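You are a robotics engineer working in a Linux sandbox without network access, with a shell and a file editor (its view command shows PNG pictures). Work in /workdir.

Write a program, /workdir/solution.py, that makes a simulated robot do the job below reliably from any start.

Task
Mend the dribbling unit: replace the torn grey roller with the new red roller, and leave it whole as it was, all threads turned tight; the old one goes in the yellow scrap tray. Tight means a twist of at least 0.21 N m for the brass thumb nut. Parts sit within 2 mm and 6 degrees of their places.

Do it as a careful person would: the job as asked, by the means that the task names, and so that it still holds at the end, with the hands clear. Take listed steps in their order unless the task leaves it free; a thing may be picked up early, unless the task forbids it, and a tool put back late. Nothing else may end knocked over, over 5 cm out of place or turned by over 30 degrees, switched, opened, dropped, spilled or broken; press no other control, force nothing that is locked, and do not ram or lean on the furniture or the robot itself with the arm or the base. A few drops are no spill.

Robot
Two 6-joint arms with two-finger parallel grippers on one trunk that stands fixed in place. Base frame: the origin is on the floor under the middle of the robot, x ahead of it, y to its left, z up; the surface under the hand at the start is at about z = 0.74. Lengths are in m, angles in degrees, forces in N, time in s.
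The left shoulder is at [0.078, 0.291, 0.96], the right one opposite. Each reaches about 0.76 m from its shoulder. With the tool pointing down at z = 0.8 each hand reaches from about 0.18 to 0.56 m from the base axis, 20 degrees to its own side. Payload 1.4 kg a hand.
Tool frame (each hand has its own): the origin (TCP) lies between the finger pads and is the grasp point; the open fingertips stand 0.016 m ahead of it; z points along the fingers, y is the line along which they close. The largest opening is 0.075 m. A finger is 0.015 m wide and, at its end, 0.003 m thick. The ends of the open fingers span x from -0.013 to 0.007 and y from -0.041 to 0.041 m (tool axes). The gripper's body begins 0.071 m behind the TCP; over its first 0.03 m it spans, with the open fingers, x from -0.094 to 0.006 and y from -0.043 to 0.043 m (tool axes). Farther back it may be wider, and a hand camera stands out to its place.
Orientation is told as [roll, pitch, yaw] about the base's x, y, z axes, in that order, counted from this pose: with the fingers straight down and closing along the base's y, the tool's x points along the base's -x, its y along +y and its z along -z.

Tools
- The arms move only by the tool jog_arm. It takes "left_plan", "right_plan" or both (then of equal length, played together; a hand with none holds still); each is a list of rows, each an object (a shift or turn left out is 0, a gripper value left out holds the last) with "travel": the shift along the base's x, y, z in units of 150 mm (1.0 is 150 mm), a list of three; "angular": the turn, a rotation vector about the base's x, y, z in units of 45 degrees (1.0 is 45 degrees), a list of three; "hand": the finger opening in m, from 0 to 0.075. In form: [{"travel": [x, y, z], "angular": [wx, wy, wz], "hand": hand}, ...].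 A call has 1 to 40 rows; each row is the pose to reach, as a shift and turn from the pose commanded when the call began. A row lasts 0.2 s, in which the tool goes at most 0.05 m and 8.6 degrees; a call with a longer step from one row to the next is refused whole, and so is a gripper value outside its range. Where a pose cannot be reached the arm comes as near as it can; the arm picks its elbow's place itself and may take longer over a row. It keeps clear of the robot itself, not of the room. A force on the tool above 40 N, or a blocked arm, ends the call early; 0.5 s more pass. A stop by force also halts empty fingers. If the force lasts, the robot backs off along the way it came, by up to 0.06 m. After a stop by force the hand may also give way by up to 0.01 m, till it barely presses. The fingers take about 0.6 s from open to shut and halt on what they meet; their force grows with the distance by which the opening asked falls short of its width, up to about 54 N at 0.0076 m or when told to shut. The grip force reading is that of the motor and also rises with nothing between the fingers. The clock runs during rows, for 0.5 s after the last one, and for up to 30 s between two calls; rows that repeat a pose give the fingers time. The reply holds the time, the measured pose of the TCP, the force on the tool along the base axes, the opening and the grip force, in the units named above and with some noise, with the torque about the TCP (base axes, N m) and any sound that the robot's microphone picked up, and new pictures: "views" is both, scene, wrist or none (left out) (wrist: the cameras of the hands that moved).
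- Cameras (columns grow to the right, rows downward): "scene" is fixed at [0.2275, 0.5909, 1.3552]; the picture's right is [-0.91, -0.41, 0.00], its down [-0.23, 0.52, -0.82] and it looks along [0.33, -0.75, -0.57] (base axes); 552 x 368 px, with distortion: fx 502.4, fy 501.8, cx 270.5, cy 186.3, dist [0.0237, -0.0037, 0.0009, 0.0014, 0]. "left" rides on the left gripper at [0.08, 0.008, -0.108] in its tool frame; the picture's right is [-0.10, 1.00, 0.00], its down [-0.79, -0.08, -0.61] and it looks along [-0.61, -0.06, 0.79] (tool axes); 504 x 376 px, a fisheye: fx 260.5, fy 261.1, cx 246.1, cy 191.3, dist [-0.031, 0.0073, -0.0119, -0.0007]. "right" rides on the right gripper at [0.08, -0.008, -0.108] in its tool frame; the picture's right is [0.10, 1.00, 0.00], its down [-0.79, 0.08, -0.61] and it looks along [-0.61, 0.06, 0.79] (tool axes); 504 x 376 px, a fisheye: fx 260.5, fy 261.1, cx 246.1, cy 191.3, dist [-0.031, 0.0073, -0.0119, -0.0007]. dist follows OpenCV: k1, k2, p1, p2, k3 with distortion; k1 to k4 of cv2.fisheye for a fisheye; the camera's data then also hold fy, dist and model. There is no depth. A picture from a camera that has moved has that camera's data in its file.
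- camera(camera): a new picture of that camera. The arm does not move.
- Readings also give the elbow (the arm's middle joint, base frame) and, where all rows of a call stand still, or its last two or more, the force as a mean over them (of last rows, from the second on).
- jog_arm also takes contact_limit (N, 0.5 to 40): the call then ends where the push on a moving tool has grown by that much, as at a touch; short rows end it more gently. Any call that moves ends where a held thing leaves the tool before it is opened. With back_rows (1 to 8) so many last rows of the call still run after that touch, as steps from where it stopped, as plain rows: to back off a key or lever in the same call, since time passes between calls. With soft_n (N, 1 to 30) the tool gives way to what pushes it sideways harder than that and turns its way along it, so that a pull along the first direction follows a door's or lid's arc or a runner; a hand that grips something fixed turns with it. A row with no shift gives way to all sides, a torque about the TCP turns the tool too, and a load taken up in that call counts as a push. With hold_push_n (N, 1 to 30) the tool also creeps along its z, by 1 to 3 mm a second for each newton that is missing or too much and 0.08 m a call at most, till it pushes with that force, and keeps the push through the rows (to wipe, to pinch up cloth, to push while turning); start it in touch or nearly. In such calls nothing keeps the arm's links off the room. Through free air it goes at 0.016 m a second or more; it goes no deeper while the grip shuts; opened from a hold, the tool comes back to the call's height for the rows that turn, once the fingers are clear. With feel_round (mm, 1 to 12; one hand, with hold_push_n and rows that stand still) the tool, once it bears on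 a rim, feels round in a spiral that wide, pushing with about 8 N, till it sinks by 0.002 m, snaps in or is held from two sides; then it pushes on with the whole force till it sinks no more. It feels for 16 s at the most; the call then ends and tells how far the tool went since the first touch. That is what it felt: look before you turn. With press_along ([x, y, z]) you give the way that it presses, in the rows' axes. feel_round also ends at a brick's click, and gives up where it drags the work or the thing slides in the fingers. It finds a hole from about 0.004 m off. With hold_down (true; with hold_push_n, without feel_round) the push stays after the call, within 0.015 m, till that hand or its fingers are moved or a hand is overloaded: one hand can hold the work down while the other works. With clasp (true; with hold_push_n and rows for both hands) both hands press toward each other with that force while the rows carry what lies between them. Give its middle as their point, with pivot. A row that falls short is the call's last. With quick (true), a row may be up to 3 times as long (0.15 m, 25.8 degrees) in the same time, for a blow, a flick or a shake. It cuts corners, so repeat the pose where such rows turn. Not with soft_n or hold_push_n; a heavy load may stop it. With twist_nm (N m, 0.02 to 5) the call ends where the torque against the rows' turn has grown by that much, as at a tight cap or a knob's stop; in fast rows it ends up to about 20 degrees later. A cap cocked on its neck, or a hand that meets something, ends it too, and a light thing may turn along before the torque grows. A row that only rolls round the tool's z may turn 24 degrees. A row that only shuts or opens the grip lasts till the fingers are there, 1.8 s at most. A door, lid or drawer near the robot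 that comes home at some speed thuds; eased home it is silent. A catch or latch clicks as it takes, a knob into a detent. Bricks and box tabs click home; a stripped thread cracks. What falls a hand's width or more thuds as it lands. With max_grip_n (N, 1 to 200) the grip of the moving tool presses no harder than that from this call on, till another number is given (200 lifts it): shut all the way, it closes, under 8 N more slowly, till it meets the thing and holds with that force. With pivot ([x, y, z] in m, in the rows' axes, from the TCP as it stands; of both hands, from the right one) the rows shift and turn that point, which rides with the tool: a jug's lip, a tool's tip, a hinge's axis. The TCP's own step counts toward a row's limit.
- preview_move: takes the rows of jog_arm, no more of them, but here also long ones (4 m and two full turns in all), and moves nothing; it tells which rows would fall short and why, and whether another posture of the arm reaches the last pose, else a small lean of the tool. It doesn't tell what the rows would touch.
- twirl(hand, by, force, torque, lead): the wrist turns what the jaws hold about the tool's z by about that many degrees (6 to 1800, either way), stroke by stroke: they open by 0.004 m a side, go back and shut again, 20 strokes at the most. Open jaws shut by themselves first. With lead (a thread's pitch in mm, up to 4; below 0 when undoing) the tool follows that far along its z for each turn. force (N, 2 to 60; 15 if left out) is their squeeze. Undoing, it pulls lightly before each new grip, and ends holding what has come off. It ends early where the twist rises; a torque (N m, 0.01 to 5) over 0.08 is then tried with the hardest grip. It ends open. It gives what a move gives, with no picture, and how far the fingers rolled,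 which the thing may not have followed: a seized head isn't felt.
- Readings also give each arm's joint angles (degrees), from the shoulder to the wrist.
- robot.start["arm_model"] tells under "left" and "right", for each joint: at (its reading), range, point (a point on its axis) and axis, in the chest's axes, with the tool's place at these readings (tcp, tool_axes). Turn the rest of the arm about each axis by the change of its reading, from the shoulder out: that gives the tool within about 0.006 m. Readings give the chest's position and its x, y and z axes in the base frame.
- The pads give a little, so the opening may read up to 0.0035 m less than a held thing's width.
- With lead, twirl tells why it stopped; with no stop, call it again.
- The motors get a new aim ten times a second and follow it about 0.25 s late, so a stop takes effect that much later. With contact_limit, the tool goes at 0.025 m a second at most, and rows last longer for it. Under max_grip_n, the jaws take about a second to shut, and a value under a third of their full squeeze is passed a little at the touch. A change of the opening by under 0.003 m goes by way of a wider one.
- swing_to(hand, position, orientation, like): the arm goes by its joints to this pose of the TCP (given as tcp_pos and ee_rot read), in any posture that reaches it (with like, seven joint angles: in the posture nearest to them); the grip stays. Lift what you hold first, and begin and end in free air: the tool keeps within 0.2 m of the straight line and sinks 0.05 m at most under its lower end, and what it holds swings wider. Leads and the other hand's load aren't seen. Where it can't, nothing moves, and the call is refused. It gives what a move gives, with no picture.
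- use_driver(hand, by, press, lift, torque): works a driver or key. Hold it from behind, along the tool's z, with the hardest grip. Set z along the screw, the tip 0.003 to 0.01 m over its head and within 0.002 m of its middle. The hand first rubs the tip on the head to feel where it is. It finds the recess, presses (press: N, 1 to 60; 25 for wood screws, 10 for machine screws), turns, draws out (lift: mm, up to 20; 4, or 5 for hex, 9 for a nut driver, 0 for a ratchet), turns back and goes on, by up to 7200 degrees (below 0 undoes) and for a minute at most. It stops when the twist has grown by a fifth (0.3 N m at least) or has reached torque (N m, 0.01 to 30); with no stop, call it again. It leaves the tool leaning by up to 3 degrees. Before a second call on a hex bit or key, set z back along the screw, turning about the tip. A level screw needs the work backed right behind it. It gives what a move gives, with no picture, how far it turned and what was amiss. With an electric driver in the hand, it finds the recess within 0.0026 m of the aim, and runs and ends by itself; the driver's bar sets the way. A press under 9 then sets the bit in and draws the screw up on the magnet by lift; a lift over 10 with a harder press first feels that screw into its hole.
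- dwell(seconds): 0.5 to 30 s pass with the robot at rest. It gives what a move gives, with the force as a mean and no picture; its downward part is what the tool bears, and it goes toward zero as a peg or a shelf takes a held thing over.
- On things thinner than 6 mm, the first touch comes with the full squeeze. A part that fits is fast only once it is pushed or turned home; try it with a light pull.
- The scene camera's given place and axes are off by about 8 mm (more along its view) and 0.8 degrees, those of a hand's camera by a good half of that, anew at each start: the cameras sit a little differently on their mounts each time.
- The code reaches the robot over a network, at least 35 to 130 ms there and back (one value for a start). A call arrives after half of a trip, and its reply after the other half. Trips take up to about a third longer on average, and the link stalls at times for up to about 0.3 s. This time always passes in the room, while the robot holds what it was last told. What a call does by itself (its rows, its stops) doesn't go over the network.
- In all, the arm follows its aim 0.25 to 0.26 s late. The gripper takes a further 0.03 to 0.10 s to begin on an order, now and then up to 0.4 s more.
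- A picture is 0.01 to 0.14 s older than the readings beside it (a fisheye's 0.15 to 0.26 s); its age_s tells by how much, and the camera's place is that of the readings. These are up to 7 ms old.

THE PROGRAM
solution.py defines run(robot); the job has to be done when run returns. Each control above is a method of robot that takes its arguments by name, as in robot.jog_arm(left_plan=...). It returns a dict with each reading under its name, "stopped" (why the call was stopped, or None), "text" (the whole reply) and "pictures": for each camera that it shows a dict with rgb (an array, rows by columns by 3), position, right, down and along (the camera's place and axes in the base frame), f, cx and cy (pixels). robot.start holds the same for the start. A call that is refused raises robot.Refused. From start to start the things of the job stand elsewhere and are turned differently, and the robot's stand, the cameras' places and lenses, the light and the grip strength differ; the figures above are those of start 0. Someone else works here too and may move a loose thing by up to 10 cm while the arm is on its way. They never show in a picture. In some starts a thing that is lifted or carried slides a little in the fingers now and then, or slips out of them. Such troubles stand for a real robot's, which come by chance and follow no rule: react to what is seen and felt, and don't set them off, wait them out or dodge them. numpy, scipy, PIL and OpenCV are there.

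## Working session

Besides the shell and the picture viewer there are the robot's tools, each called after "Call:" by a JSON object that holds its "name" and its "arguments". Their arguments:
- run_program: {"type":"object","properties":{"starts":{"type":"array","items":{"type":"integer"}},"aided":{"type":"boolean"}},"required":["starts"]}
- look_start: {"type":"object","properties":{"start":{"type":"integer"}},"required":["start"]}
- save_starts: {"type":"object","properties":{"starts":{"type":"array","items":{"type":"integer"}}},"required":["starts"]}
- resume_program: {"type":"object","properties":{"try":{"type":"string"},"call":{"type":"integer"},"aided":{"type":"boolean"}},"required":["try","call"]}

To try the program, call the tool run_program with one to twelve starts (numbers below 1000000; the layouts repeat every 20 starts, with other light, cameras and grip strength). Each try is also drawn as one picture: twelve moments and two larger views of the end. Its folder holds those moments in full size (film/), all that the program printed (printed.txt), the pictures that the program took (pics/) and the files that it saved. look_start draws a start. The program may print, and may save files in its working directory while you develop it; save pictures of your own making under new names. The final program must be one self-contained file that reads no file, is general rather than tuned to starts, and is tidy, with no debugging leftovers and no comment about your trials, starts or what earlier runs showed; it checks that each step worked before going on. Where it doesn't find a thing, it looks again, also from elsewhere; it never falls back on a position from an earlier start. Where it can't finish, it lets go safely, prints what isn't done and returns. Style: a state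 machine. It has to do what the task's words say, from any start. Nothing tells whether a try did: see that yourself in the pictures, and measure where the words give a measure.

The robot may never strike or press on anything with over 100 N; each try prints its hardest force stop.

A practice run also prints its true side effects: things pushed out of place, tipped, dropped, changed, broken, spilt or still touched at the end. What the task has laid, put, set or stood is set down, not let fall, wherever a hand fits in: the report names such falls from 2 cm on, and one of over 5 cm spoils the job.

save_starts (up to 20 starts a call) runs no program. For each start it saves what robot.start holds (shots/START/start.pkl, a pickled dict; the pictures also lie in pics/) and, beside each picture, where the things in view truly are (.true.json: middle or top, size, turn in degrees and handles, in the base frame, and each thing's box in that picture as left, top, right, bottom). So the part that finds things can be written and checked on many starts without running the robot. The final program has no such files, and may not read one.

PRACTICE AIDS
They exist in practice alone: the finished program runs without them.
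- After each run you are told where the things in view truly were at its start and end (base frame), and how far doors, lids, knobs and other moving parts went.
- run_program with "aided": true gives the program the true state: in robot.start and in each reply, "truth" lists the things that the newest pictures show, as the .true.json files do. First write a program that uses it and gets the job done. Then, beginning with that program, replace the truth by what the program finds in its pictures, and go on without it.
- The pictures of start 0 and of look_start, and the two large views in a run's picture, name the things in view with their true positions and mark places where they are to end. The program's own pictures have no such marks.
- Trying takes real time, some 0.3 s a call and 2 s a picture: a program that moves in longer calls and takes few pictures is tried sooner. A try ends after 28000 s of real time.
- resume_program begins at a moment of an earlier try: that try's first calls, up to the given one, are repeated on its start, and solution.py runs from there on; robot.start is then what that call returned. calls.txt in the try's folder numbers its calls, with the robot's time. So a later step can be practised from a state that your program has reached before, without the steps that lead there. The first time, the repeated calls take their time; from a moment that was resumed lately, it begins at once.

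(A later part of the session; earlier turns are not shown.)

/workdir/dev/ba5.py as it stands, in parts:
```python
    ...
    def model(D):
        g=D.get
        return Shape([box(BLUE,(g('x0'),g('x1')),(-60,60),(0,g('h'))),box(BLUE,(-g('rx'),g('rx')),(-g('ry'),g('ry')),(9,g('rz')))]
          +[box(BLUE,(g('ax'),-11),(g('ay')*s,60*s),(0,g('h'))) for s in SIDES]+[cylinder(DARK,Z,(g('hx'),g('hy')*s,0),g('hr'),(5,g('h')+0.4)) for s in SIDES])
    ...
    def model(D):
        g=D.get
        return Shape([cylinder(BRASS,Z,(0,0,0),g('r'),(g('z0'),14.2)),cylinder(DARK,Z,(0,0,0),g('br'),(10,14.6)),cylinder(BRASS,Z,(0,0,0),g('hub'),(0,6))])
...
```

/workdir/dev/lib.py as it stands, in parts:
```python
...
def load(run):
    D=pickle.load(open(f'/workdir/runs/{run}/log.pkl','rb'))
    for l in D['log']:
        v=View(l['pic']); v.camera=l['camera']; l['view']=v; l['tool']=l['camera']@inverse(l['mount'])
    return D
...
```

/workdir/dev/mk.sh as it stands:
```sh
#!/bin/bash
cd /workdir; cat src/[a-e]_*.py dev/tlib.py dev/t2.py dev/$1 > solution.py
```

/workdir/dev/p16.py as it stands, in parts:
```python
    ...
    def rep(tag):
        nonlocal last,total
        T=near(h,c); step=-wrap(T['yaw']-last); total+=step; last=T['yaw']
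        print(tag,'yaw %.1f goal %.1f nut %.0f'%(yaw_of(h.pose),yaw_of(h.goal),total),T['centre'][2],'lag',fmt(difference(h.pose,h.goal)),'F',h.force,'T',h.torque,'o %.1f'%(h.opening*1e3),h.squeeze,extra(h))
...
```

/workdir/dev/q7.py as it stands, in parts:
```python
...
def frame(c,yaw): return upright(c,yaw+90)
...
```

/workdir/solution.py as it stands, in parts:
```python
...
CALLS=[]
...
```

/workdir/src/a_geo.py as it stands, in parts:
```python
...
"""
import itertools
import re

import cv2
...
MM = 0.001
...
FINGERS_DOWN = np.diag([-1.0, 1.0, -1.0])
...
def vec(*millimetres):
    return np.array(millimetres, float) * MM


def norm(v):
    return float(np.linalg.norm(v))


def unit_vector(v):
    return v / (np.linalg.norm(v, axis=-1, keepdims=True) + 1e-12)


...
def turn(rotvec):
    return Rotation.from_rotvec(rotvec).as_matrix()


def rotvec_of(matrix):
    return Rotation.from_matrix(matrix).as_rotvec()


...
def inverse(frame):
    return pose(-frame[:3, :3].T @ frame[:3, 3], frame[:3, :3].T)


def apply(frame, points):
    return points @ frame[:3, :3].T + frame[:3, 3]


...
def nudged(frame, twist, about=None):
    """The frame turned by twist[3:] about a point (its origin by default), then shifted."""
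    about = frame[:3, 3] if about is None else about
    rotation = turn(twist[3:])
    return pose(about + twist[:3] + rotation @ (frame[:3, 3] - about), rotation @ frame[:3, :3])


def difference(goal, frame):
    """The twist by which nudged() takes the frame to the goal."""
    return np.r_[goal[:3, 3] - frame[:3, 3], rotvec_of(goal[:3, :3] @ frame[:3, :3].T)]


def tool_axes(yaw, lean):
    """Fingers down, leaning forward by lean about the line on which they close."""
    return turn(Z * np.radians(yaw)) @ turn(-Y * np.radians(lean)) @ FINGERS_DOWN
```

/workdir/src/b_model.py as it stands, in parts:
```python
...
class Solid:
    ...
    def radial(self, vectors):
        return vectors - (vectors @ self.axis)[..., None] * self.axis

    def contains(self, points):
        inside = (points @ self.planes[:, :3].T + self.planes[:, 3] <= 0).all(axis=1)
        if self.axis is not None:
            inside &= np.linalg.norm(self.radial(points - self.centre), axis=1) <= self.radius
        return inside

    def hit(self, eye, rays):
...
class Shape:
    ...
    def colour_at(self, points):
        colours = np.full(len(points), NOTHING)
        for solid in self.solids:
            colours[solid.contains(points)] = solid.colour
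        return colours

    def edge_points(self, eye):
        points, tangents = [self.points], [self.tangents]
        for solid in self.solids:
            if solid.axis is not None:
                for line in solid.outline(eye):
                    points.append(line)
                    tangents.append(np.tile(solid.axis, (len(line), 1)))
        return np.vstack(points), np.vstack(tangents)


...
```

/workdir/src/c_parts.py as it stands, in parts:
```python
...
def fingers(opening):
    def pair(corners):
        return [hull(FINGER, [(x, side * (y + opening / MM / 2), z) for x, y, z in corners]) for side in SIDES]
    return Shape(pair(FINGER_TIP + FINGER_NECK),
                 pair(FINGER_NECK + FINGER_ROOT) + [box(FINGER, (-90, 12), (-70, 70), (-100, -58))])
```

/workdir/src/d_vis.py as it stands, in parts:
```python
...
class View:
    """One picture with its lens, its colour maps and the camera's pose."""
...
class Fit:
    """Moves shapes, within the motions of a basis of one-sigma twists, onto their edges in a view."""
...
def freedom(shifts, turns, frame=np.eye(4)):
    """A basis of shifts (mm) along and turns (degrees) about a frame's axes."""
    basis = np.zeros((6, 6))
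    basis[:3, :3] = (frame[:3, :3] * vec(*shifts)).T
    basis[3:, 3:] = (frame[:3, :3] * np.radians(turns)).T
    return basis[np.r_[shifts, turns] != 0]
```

```bash
cd /workdir && cp -r src src_old1 && python3 - <<'EOF'
p='src/a_geo.py'; s=open(p).read()
s=s.replace("""    return Rotation.from_rotvec(rotvec).as_matrix()""","""    return cv2.Rodrigues(np.array(rotvec, float))[0]""")
s=s.replace("""    return Rotation.from_matrix(matrix).as_rotvec()""","""    return cv2.Rodrigues(np.array(matrix))[0][:, 0]""")
s=s.replace('''def tool_axes(yaw, lean):
    """Fingers down, leaning forward by lean about the line on which they close."""
    return turn(Z * np.radians(yaw)) @ turn(-Y * np.radians(lean)) @ FINGERS_DOWN
''','''def gap(first, second):
    """One length for how far two poses lie apart; a radian counts as 0.1 m."""
    return norm(difference(first, second) * [1, 1, 1, 0.1, 0.1, 0.1])


def spun(axis, degrees):
    return pose(rotation=turn(axis * np.radians(degrees)))


def tool_at(point, yaw, lean, pinch=np.zeros(3)):
    """The tool with the given point of it at a place, leaning forward from fingers down."""
    axes = turn(Z * np.radians(yaw)) @ turn(-Y * np.radians(lean)) @ FINGERS_DOWN
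    return pose(point - axes @ pinch, axes)
''')
s=s.replace("import itertools\nimport re\n","import itertools\n")
open(p,'w').write(s)
p='src/b_model.py'; s=open(p).read()
s=s.replace('''    def contains(self, points):
        inside = (points @ self.planes[:, :3].T + self.planes[:, 3] <= 0).all(axis=1)
        if self.axis is not None:
            inside &= np.linalg.norm(self.radial(points - self.centre), axis=1) <= self.radius
        return inside
''','''    def distance(self, points):
        """How far the points lie outside the body, at the least."""
        outside = (points @ self.planes[:, :3].T + self.planes[:, 3]).max(axis=1)
        if self.axis is None:
            return outside
        return np.maximum(outside, np.linalg.norm(self.radial(points - self.centre), axis=1) - self.radius)
''')
s=s.replace("colours[solid.contains(points)] = solid.colour","colours[solid.distance(points) <= 0] = solid.colour")
s=s.replace('''    def edge_points(self, eye):''','''    def distance(self, points):
        return np.min([solid.distance(points) for solid in self.bodies], axis=0)

    def edge_points(self, eye):''')
open(p,'w').write(s)
EOF
cat > src/e_arm.py <<'EOF'
# -------------------------------------------------------------------------------------- arms

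ROW_SHIFT, ROW_TURN = 0.15, np.radians(45)
JOINTS = [0, 1, 3, 4, 5, 6]
FRICTION = np.radians([0.05, 0.25, 0.2, 0.5, 0.45, 0.45])
LAG_ROWS = np.array([0, 0, 0, 0.44, 0.44, 0.44])
JOINT_STEP = np.radians([7, 6, 8, 6, 9, 13])


class Trouble(Exception):
    """A step did not work; the text says what."""


class Linkage:
    """One arm's joints, from the model that the robot gives, with offsets to their readings."""

    def __init__(self, model, chest, offsets=0.0):
        self.zero = np.radians(model["at"])[JOINTS] - offsets
        self.limits = np.radians(model["range"])[JOINTS].T
        self.points = apply(chest, np.array(model["point"])[JOINTS])
        self.axes = unit_vector(np.array(model["axis"])[JOINTS] @ chest[:3, :3].T)
        self.tool = chest @ pose(model["tcp"], Rotation.from_matrix(np.array(model["tool_axes"]).T).as_matrix())

    def forward(self, angles):
        """The tool's pose, and its twist for each joint's turn."""
        rotation, shift, points, axes = np.eye(3), np.zeros(3), [], []
        for point, axis, angle in zip(self.points, self.axes, angles - self.zero):
            points.append(rotation @ point + shift)
            axes.append(rotation @ axis)
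            rotation = rotation @ turn(axis * angle)
            shift = points[-1] - rotation @ point
        tool, axes = pose(shift, rotation) @ self.tool, np.array(axes)
        return tool, np.vstack([np.cross(axes, tool[:3, 3] - points).T, axes.T])

    def solve(self, goal, angles=None):
        """Joint angles for a pose, or None where it is out of reach."""
        if angles is None:
            angles = np.radians([0, 45, 75, 45, 90, 0])
        scale = np.array([1, 1, 1, 0.2, 0.2, 0.2])
        for _ in range(20):
            tool, rates = self.forward(angles)
            error, rates = scale * difference(goal, tool), scale[:, None] * rates
            if norm(error) < 0.02 * MM:
                return angles
            step = np.linalg.solve(rates.T @ rates + 1e-5 * np.eye(6), rates.T @ error)
            angles = np.clip(angles + step * min(1, 0.5 / np.abs(step).max()), *self.limits)
            angles[2] = max(angles[2], np.radians(16))
        return None

    def ease(self, angles):
        """Degrees by which the joints stay clear of their ends and of a stretched elbow."""
        if angles is None:
            return -90.0
        return float(np.degrees(min(np.min(angles - self.limits[0]), np.min(self.limits[1] - angles),
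                                    angles[2] - np.radians(30))))


def drift_rates(frame):
    """The twists of a frame when all the room shifts along x, y, z or turns about z."""
    return np.c_[np.eye(6)[:, :3], np.r_[np.cross(Z, frame[:3, 3] - 0.5 * X), Z]]


class Hand:
    """One arm with its gripper and camera. Poses are true ones unless named read or aim."""

    def __init__(self, robot, name):
        self.robot, self.name, self.side = robot, name, 1 if name == "left" else -1
        start = robot.start
        self.model = start["arm_model"][name], pose(start["chest position"], np.array(start["chest axes"]).T)
        self.nominal = self.linkage = Linkage(*self.model)
        self.sightings, self.residuals, self.drift = [], [], np.zeros(4)
        self.note(start)
        self.aim, self.target, self.lead = self.read, self.angles, np.zeros(6)
        self.mount = inverse(self.read) @ View(start["pictures"][name]).camera

    def note(self, reply):
        def get(key):
            return np.array(reply[f"{self.name}_{key}"])
        axes = Rotation.from_euler("xyz", get("ee_rot"), degrees=True).as_matrix() @ FINGERS_DOWN
        self.reply, self.read = reply, pose(get("tcp_pos"), axes)
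        rounded = np.radians(get("joint angles"))[JOINTS]
        exact = self.nominal.solve(self.read, rounded)
        self.angles = rounded if exact is None else exact
        self.force, self.torque, self.opening = get("ft_force"), get("torque"), float(get("opening"))

    def learn(self, true_pose):
        """Takes in a pose found by sight: joint offsets explain what they can, the rest is kept."""
        self.sightings = [(angles, seen) for angles, seen in self.sightings if gap(seen, true_pose) > 0.025]
        self.sightings.append((self.angles, true_pose))
        weights = np.array([1, 1, 1, 0.2, 0.2, 0.2]) / (1.5 * MM)
        rates, errors = [np.diag(1 / np.r_[[0.03] * 6, 0.015, 0.015, 0.003, 0.04])], [np.zeros(10)]
        for angles, seen in self.sightings:
            tool, joint_rates = self.nominal.forward(angles)
            rates.append(np.c_[joint_rates, drift_rates(tool)] * weights[:, None])
            errors.append(difference(seen, tool) * weights)
        solution = np.linalg.lstsq(np.vstack(rates), np.hstack(errors), rcond=None)[0]
        self.linkage, self.drift = Linkage(*self.model, solution[:6]), solution[6:]
        tools = [self.linkage.forward(angles)[0] for angles, _ in self.sightings]
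        self.residuals = [difference(seen, tool) - drift_rates(tool) @ self.drift
                          for (_, seen), tool in zip(self.sightings, tools)]
        self.sighted = np.array(tools)

    def gaps_to_sightings(self, frame):
        apart = self.sighted - frame
        return np.sqrt((apart[:, :3, 3] ** 2).sum(axis=1) + 0.005 * (apart[:, :3, :3] ** 2).sum(axis=(1, 2)))

    def error_at(self, frame):
        """How the true pose differs from the linkage's, as seen in the poses most like this."""
        if not self.sightings:
            return np.zeros(6)
        weights = (self.gaps_to_sightings(frame) + 0.015) ** -4
        return drift_rates(frame) @ self.drift + weights @ np.array(self.residuals) / weights.sum()

    def pose_at(self, angles):
        tool = self.linkage.forward(angles)[0]
        return nudged(tool, self.error_at(tool))

    @property
    def pose(self):
        return self.pose_at(self.angles)

    @property
    def goal(self):
        return self.pose_at(self.target)

    def joints(self, goal, near=None):
        rough = nudged(goal, -self.error_at(goal))
        return self.linkage.solve(nudged(goal, -self.error_at(rough)), near)

    def ease(self, goal):
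        return self.linkage.ease(self.joints(goal))

    def chain(self, path, start=None):
        """Joint angles along closely spaced poses."""
        chain = [self.target if start is None else start]
        for goal in path:
            chain.append(self.joints(goal, chain[-1]))
            if chain[-1] is None:
                raise Trouble(f"the {self.name} hand cannot reach {goal[:3, 3].round(3)}")
        return chain

    def line(self, goal, start=None):
        """Joint angles on the straight way to a goal, the tool turning as the joints would."""
        start = self.target if start is None else start
        end = self.joints(goal)
        if end is None:
            raise Trouble(f"the {self.name} hand cannot reach {goal[:3, 3].round(3)}")
        origin, count = self.pose_at(start)[:3, 3], int(np.abs(end - start).max() / 0.08) + 1
        chain = [start]
        for share in np.arange(1, count) / count:
            swung = start + share * (end - start)
            straight = self.joints(pose(origin + share * (goal[:3, 3] - origin), self.pose_at(swung)[:3, :3]), swung)
            chain.append(swung if straight is None else straight)
        return chain + [end]

    def rows(self, chain, step=0.03, pace=1.0):
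        """A chain of joint angles cut into rows, with neither the tool nor a joint too fast."""
        places = np.array([self.linkage.forward(angles)[0][:3, 3] for angles in chain])
        costs = np.maximum((np.abs(np.diff(chain, axis=0)) / JOINT_STEP).max(axis=1) / pace,
                           np.linalg.norm(np.diff(places, axis=0), axis=1) / step)
        done = np.r_[0, np.cumsum(costs + 1e-6)]
        marks = np.linspace(0, done[-1], int(np.ceil(done[-1])) + 1)[1:]
        return list(np.array([np.interp(marks, done, column) for column in np.transpose(chain)]).T)

    def play(self, rows, opening=None, **options):
        """Sends rows of joint angles, each led by the joints' friction and lag; tells of a stop."""
        if len(rows) > 39:
            return self.play(rows[:39], opening, **options) or self.play(rows[39:], opening, **options)
        rows = [self.target] + list(rows)
        if norm(rows[-1] - rows[-2]) > 1e-6:
            rows.append(rows[-1])
        aim, lead, plan = self.aim, self.lead, []
        for before, angles in zip(rows, rows[1:]):
            lead = np.clip(lead + 1.5 * (angles - before), -FRICTION, FRICTION)
            last, aim = aim, self.nominal.forward(angles + lead + LAG_ROWS * (angles - before))[0]
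            twist, step = difference(aim, self.aim), difference(aim, last)
            plan.append({"travel": (twist[:3] / ROW_SHIFT).tolist(), "angular": (twist[3:] / ROW_TURN).tolist()})
            if opening is not None:
                plan[-1]["hand"] = float(opening)
            if norm(step[:3]) > 0.048 or norm(step[3:]) > np.radians(8.4):
                options["quick"] = True
        self.note(self.robot.jog_arm(**{f"{self.name}_plan": plan}, **options))
        self.aim, self.target, self.lead = aim, rows[-1], lead
        stop = self.reply["stopped"] or next((key for key in self.reply if key.startswith(f"{self.name} hand")), None)
        if stop:
            self.rest()
        return stop

    def rest(self):
        """Commands the pose that the hand is in, after a call that has moved the command itself."""
        self.aim, self.target, self.lead = self.read, self.angles, np.zeros(6)
        position, orientation, like = (self.reply[f"{self.name}_{key}"] for key in ("tcp_pos", "ee_rot", "joint angles"))
        try:
            self.note(self.robot.swing_to(hand=self.name, position=position, orientation=orientation, like=like))
        except self.robot.Refused:
            pass

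    def move(self, goal, step=0.03, opening=None):
        return self.play(self.rows(self.line(goal), step), opening)

    def grip(self, opening):
        return self.play([self.target] * 2, opening)

    def press(self, rows, **options):
        """Lets the hand sink till it bears lightly; tells how far it sank."""
        before = self.read[2, 3]
        self.note(self.robot.jog_arm(**{f"{self.name}_plan": [{"travel": [0, 0, 0]}] * rows},
                                     hold_push_n=3, press_along=[0, 0, -1], **options))
        return before - self.read[2, 3]

    def look(self):
        self.note(self.robot.dwell(seconds=0.5))
        view = View(self.robot.camera(camera=self.name)["pictures"][self.name])
        view.camera = self.pose @ self.mount
        return view

    def own(self):
        return [(fingers(self.opening), self.pose)]

    def calibrate(self, view):
        """Finds where the camera truly sits, from the fingertips in its picture."""
        tool = self.pose
        fit = Fit(view, self.own(), [], freedom((4, 4, 4), (0.1, 0.1, 0.1), tool), view.camera[:3, 3], (24, 12, 6, 3, 3))
        if fit.match > 0.6:
            self.mount = inverse(fit.motion @ tool) @ view.camera
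        return fit.match > 0.6
EOF
cat > dev/tlib.py <<'EOF'
import pickle,time
np.set_printoptions(precision=2,suppress=True,linewidth=200,formatter={'float':lambda x:'%6.2f'%x})
LOG=[];CALLS=[]
def fmt(tw): return np.r_[tw[:3]*1000,np.degrees(tw[3:])]
def truth(rep,name): return [t for t in rep.get('truth') or [] if t['name']==name and 'centre' in t]
def look(self,tag=''):
    self.note(self.robot.dwell(seconds=0.5))
    reply=self.robot.camera(camera=self.name)
    view=View(reply['pictures'][self.name]); view.camera=self.pose@self.mount
    LOG.append(dict(hand=self.name,tag=tag,pic=reply['pictures'][self.name],read=self.read,angles=self.angles,opening=self.opening,mount=self.mount,truth=reply.get('truth'),camera=view.camera))
    return view
Hand.look=look
def save(robot):
    pickle.dump(dict(log=LOG,calls=CALLS,start={k:v for k,v in robot.start.items() if k!='pictures'}),open('log.pkl','wb'))
EOF
cat > dev/p17.py <<'EOF'
def run(robot):
  try:
    H=[Hand(robot,n) for n in ('left','right')]
    for h in H:
        h.move(tool_at(vec(240,360*h.side,970),0,5)); h.move(tool_at(vec(240,360*h.side,900),0,-5)); print(h.calibrate(h.look('cal')),h.mount[:3,3]*1000)
        h.move(tool_at(vec(240,360*h.side,970),0,5))
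    for h in H:
        for x,y,z,yaw,lean in ((370,270,970,0,5),(440,250,970,0,25),(440,50,970,-15,25),(360,60,970,-15,8)):
            g=tool_at(vec(x,y*h.side,z),yaw*h.side,lean); print(h.ease(g))
            if h.ease(g)>0: h.move(g); h.look('survey')
        h.move(tool_at(vec(240,360*h.side,970),0,5))
  finally:
    save(robot)
EOF
sed -i 's# dev/t2.py##' dev/mk.sh; dev/mk.sh p17.py; cd dev; cat > q14.py <<'EOF'
from lib import *
import time
s=pickle.load(open('/workdir/shots/0/start.pkl','rb'))
class R: start=s
h=Hand(R,'left')
for x,y,z,yaw,lean in ((370,270,970,0,5),(440,250,970,0,25),(440,50,970,-15,25),(360,60,970,-15,8),(360,60,950,-15,8),(240,360,970,0,5),(240,360,900,0,-5),(700,0,800,0,0)):
    t=time.time(); print(h.ease(tool_at(vec(x,y,z),yaw,lean)),time.time()-t)
EOF
python3 q14.py
```

```text
17.48778622836957 0.001983165740966797
39.396350751155026 0.0017566680908203125
32.216471702363684 0.001668691635131836
14.57858898665054 0.0019927024841308594
19.224819954697782 0.001644134521484375
17.377682970183315 0.0019884109497070312
27.39872444030489 0.001638174057006836
-90.0 0.006360769271850586
```

```bash
cd /workdir && ls . src dev runs && cat src/a_geo.py src/b_model.py src/c_parts.py
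```

```text
.:
ckpt
dev
pics
runs
shots
solution.py
src
src_old1
start0
v

dev:
an2.py
an4.py
ba.py
ba0.py
ba1.py
ba2.py
ba3.py
ba4.py
ba5.py
base.py
cam.py
crop.py
kin.py
lib.py
mk.sh
mont.py
p1.py
p10.py
p11.py
p12.py
p13.py
p14.py
p15.py
p16.py
p17.py
p2.py
p3.py
p4.py
p5.py
p6.py
p7.py
p8.py
p9.py
q1.py
q10.py
q11.py
q12.py
q13.py
q14.py
q2.py
q3.py
q4.py
q5.py
q6.py
q7.py
q8.py
q9.py
rigD.pkl
t2.py
tlib.py

runs:
002_start19
003_start2
004_start2
004_start7
005_start2
006_start2
006_start6
006_start7
007_start2
008_start2
009_start2
010_start2
011_start2
012_start2
012_start7
013_start2
013_start9
014_start2
014_start7
015_start7
016_start7
017_start7
018_start7
019_start7

src:
a_geo.py
b_model.py
c_parts.py
d_vis.py
e_arm.py
"""Mend the dribbling unit: swap the torn grey roller for the new red one.

The wrist cameras fit edge models of the unit and its parts to every picture, which gives the
hand's true place whatever the joint readings say. A state machine takes the unit apart, swaps
the roller, puts the unit together again and checks each step by sight or by touch.
"""
import itertools

import cv2
import numpy as np
from scipy import ndimage
from scipy.spatial import ConvexHull
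from scipy.spatial.transform import Rotation

MM = 0.001
TABLE_Z = 0.74
X, Y, Z = np.eye(3)
FINGERS_DOWN = np.diag([-1.0, 1.0, -1.0])


# ---------------------------------------------------------------------------------- geometry

def vec(*millimetres):
    return np.array(millimetres, float) * MM


def norm(v):
    return float(np.linalg.norm(v))


def unit_vector(v):
    return v / (np.linalg.norm(v, axis=-1, keepdims=True) + 1e-12)


def wrap(degrees):
    return (degrees + 180) % 360 - 180


def turn(rotvec):
    return cv2.Rodrigues(np.array(rotvec, float))[0]


def rotvec_of(matrix):
    return cv2.Rodrigues(np.array(matrix))[0][:, 0]


def pose(position=(0, 0, 0), rotation=np.eye(3)):
    result = np.eye(4)
    result[:3, :3], result[:3, 3] = rotation, position
    return result


def inverse(frame):
    return pose(-frame[:3, :3].T @ frame[:3, 3], frame[:3, :3].T)


def apply(frame, points):
    return points @ frame[:3, :3].T + frame[:3, 3]


def upright(position, yaw=0.0):
    return pose(position, turn(Z * np.radians(yaw)))


def yaw_of(frame):
    return float(np.degrees(np.arctan2(-frame[0, 1], frame[1, 1])))


def shifted(frame, shift):
    return pose(frame[:3, 3] + shift, frame[:3, :3])


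def nudged(frame, twist, about=None):
    """The frame turned by twist[3:] about a point (its origin by default), then shifted."""
    about = frame[:3, 3] if about is None else about
    rotation = turn(twist[3:])
    return pose(about + twist[:3] + rotation @ (frame[:3, 3] - about), rotation @ frame[:3, :3])


def difference(goal, frame):
    """The twist by which nudged() takes the frame to the goal."""
    return np.r_[goal[:3, 3] - frame[:3, 3], rotvec_of(goal[:3, :3] @ frame[:3, :3].T)]


def gap(first, second):
    """One length for how far two poses lie apart; a radian counts as 0.1 m."""
    return norm(difference(first, second) * [1, 1, 1, 0.1, 0.1, 0.1])


def spun(axis, degrees):
    return pose(rotation=turn(axis * np.radians(degrees)))


def tool_at(point, yaw, lean, pinch=np.zeros(3)):
    """The tool with the given point of it at a place, leaning forward from fingers down."""
    axes = turn(Z * np.radians(yaw)) @ turn(-Y * np.radians(lean)) @ FINGERS_DOWN
    return pose(point - axes @ pinch, axes)


# ------------------------------------------------------------------------------ shape models

NOTHING, STEEL, DARK, BLUE, BRASS, RED, WHITE, YELLOW, HOLE, FINGER = range(10)
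EDGE_STEP = 1.5 * MM


class Solid:
    """A convex body bounded by planes and, if it is a cylinder, by its round wall."""

    def __init__(self, planes, colour, ridges=(), axis=None, centre=None, radius=None, span=None):
        self.planes, self.colour, self.ridges = np.array(planes, float), colour, ridges
        self.axis, self.centre, self.radius, self.span = axis, centre, radius, span

    def radial(self, vectors):
        return vectors - (vectors @ self.axis)[..., None] * self.axis

    def distance(self, points):
        """How far the points lie outside the body, at the least."""
        outside = (points @ self.planes[:, :3].T + self.planes[:, 3]).max(axis=1)
        if self.axis is None:
            return outside
        return np.maximum(outside, np.linalg.norm(self.radial(points - self.centre), axis=1) - self.radius)

    def hit(self, eye, rays):
        """How far each ray goes before it enters the body; infinite if it misses."""
        slope = rays @ self.planes[:, :3].T
        reach = -(self.planes[:, :3] @ eye + self.planes[:, 3]) / np.where(slope == 0, 1e-12, slope)
        enter = np.where(slope < 0, reach, -np.inf).max(axis=1)
        leave = np.where(slope >= 0, reach, np.inf).min(axis=1)
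        if self.axis is not None:
            start, across = self.radial(eye - self.centre), self.radial(rays)
            a, b = (across ** 2).sum(axis=1) + 1e-12, across @ start
            square = b * b - a * (start @ start - self.radius ** 2)
            root = np.sqrt(np.maximum(square, 0))
            enter = np.where(square > 0, np.maximum(enter, (-b - root) / a), np.inf)
            leave = np.minimum(leave, (-b + root) / a)
        return np.where((enter < leave) & (enter > 0), enter, np.inf)

    def edges(self):
        """Points on the edges, with the outward normals of the two faces that meet there."""
        if self.axis is not None:
            first = np.roll(self.axis, 1)
            angles = np.linspace(0, 2 * np.pi, max(12, int(6.3 * self.radius / EDGE_STEP)), False)
            out = np.outer(np.cos(angles), first) + np.outer(np.sin(angles), np.cross(self.axis, first))
            for end, sign in zip(self.span, (-1, 1)):
                yield (self.centre + end * self.axis + self.radius * out, out,
                       np.tile(sign * self.axis, (len(out), 1)))
        for start, end, first, second in self.ridges:
            points = points_along(start, end)
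            yield points, np.tile(first, (len(points), 1)), np.tile(second, (len(points), 1))

    def outline(self, eye):
        """The two lines along which a cylinder's wall turns out of sight."""
        toward = self.radial(eye - self.centre)
        cosine = min(self.radius / norm(toward), 1.0)
        toward = unit_vector(toward)
        for sign in (-1, 1):
            out = cosine * toward + sign * np.sqrt(1 - cosine ** 2) * np.cross(self.axis, toward)
            yield points_along(*(self.centre + self.radius * out + end * self.axis for end in self.span))


def points_along(start, end):
    count = max(1, int(norm(end - start) / EDGE_STEP - 0.37))
    return start + np.outer((np.arange(count) + 1) / (count + 1), end - start)


def hull(colour, corners):
    corners = np.array(corners, float) * MM
    skin, faces = ConvexHull(corners), {}
    for triangle, plane in zip(skin.simplices, skin.equations):
        for pair in itertools.combinations(sorted(triangle), 2):
            faces.setdefault(pair, []).append(plane[:3])
    ridges = [(corners[i], corners[j], first, second)
              for (i, j), (first, second) in sorted(faces.items()) if first @ second < 0.9]
    return Solid(np.unique(skin.equations.round(9), axis=0), colour, ridges)


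def box(colour, xs, ys, zs):
    return hull(colour, list(itertools.product(xs, ys, zs)))


def cylinder(colour, axis, centre, radius, span):
    span = np.sort(span) * MM
    planes = [np.r_[-axis, span[0]], np.r_[axis, -span[1]]]
    return Solid(planes, colour, (), axis, vec(*centre), radius * MM, span)


class Shape:
    """A rigid thing made of solids; the blinds only hide what lies behind them."""

    def __init__(self, solids, blinds=()):
        self.solids, self.bodies = list(solids), list(solids) + list(blinds)
        points, tangents = [np.zeros((0, 3))], [np.zeros((0, 3))]
        for solid in self.solids:
            for spots, first, second in solid.edges():
                corner, left, right = (self.colour_at(spots + 0.3 * MM * way)
                                       for way in (first + second, first - second, second - first))
                flush = (corner == NOTHING) & ((left == solid.colour) | (right == solid.colour))
                buried = (left != NOTHING) & (right != NOTHING)
                crease = (corner == solid.colour) & ~buried
                keep = ~(flush | buried | crease)
                points.append(spots[keep])
                tangents.append(unit_vector(np.cross(first, second))[keep])
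        self.points, self.tangents = np.vstack(points), np.vstack(tangents)

    def colour_at(self, points):
        colours = np.full(len(points), NOTHING)
        for solid in self.solids:
            colours[solid.distance(points) <= 0] = solid.colour
        return colours

    def distance(self, points):
        return np.min([solid.distance(points) for solid in self.bodies], axis=0)

    def edge_points(self, eye):
        points, tangents = [self.points], [self.tangents]
        for solid in self.solids:
            if solid.axis is not None:
                for line in solid.outline(eye):
                    points.append(line)
                    tangents.append(np.tile(solid.axis, (len(line), 1)))
        return np.vstack(points), np.vstack(tangents)


def cast(scene, rays):
    """Distance and colour of what each ray from the camera meets first."""
    depth, colours = np.full(len(rays), np.inf), np.full(len(rays), NOTHING)
    for shape, frame in scene:
        eye, local = inverse(frame)[:3, 3], rays @ frame[:3, :3]
        for solid in shape.bodies:
            reach = solid.hit(eye, local)
            nearer = reach < depth
            depth[nearer], colours[nearer] = reach[nearer], solid.colour
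    return depth, colours

# The unit's frame lies on the table under the middle of its plate: y runs along the roller away
# from the gear, x from the roller toward the studs. Sizes in the shapes are in millimetres.
SIDES = (-1, 1)
STUD_TOP = 71 * MM
ROLLER_SEAT, BRIDGE_SEAT = pose(vec(-14, 0, 38)), pose(vec(17, 0, 46))
NUT_SEATS = {side: pose(vec(17, 52 * side, 56)) for side in SIDES}


def cheek(side):
    across = (47 * side, 59 * side)
    return [box(STEEL, (-30, -22.6), across, (7, 45.7)), box(STEEL, (-5.4, 30), across, (7, 45.7)),
            box(STEEL, (-26, 0), across, (7, 29.5)), box(STEEL, (-26, 0), (56 * side, 59 * side), (20, 45.7)),
            cylinder(WHITE, Z, (17, 52 * side, 0), 2.9, (44, 70.8))]


def roller(colour):
    return Shape([cylinder(colour, Y, (0, 0, 0), 12.7, (-34.3, 34.3)), cylinder(WHITE, Y, (0, 0, 0), 13, (-44, -37.7)),
                  cylinder(WHITE, Y, (0, 0, 0), 1.8, (-50, 50))]
                 + [cylinder(STEEL, Y, (0, 0, 0), 7.7, (48.8 * side, 54.2 * side)) for side in SIDES])


RIG = Shape(
    [box(DARK, (-48, 48), (-85, 85), (0, 7)), box(BRASS, (-1, 12), (-35, -22), (6, 32.5))] + cheek(-1) + cheek(1)
    + [cylinder(WHITE, Z, (41 * end, 78 * side, 0), 1.9, (6, 7.8)) for end in SIDES for side in SIDES],
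    [cylinder(STEEL, Y, (5, 0, 24), 8, (-46, 6)), box(DARK, (-20, -8), (39, 47), (7, 28))])
BRIDGE = Shape(
    [box(BLUE, (-12, 12), (-60, 60), (0, 9.7)), box(BLUE, (-7.5, 7.5), (-25.5, 25.5), (9, 21.4))]
    + [box(BLUE, (-43.8, -11), (46.2 * side, 60 * side), (0, 9.7)) for side in SIDES]
    + [cylinder(HOLE, Z, (0, 52 * side, 0), 3.3, (5, 10.05)) for side in SIDES])
NUT = Shape([cylinder(BRASS, Z, (0, 0, 0), 13.75, (5.5, 14.2)), cylinder(BRASS, Z, (0, 0, 0), 6.5, (0, 6)),
             cylinder(HOLE, Z, (0, 0, 0), 2.9, (10, 14.55))])
OLD_ROLLER, NEW_ROLLER = roller(STEEL), roller(RED)

FINGER_TIP = [(6.3, 0, 16), (6.3, 2.9, 16), (-3.7, 0, 16), (-3.7, 2.9, 16)]
FINGER_NECK = [(6, 0, 3.4), (6, 5.4, 3.4), (-15, 0, 3.4), (-15, 2.9, 3.4)]
FINGER_ROOT = [(7, 0, -70), (7, 38, -58), (-62, 0, -70), (-40, 35, -60)]


def fingers(opening):
    def pair(corners):
        return [hull(FINGER, [(x, side * (y + opening / MM / 2), z) for x, y, z in corners]) for side in SIDES]
    return Shape(pair(FINGER_TIP + FINGER_NECK),
                 pair(FINGER_NECK + FINGER_ROOT) + [box(FINGER, (-90, 12), (-70, 70), (-100, -58))])
```

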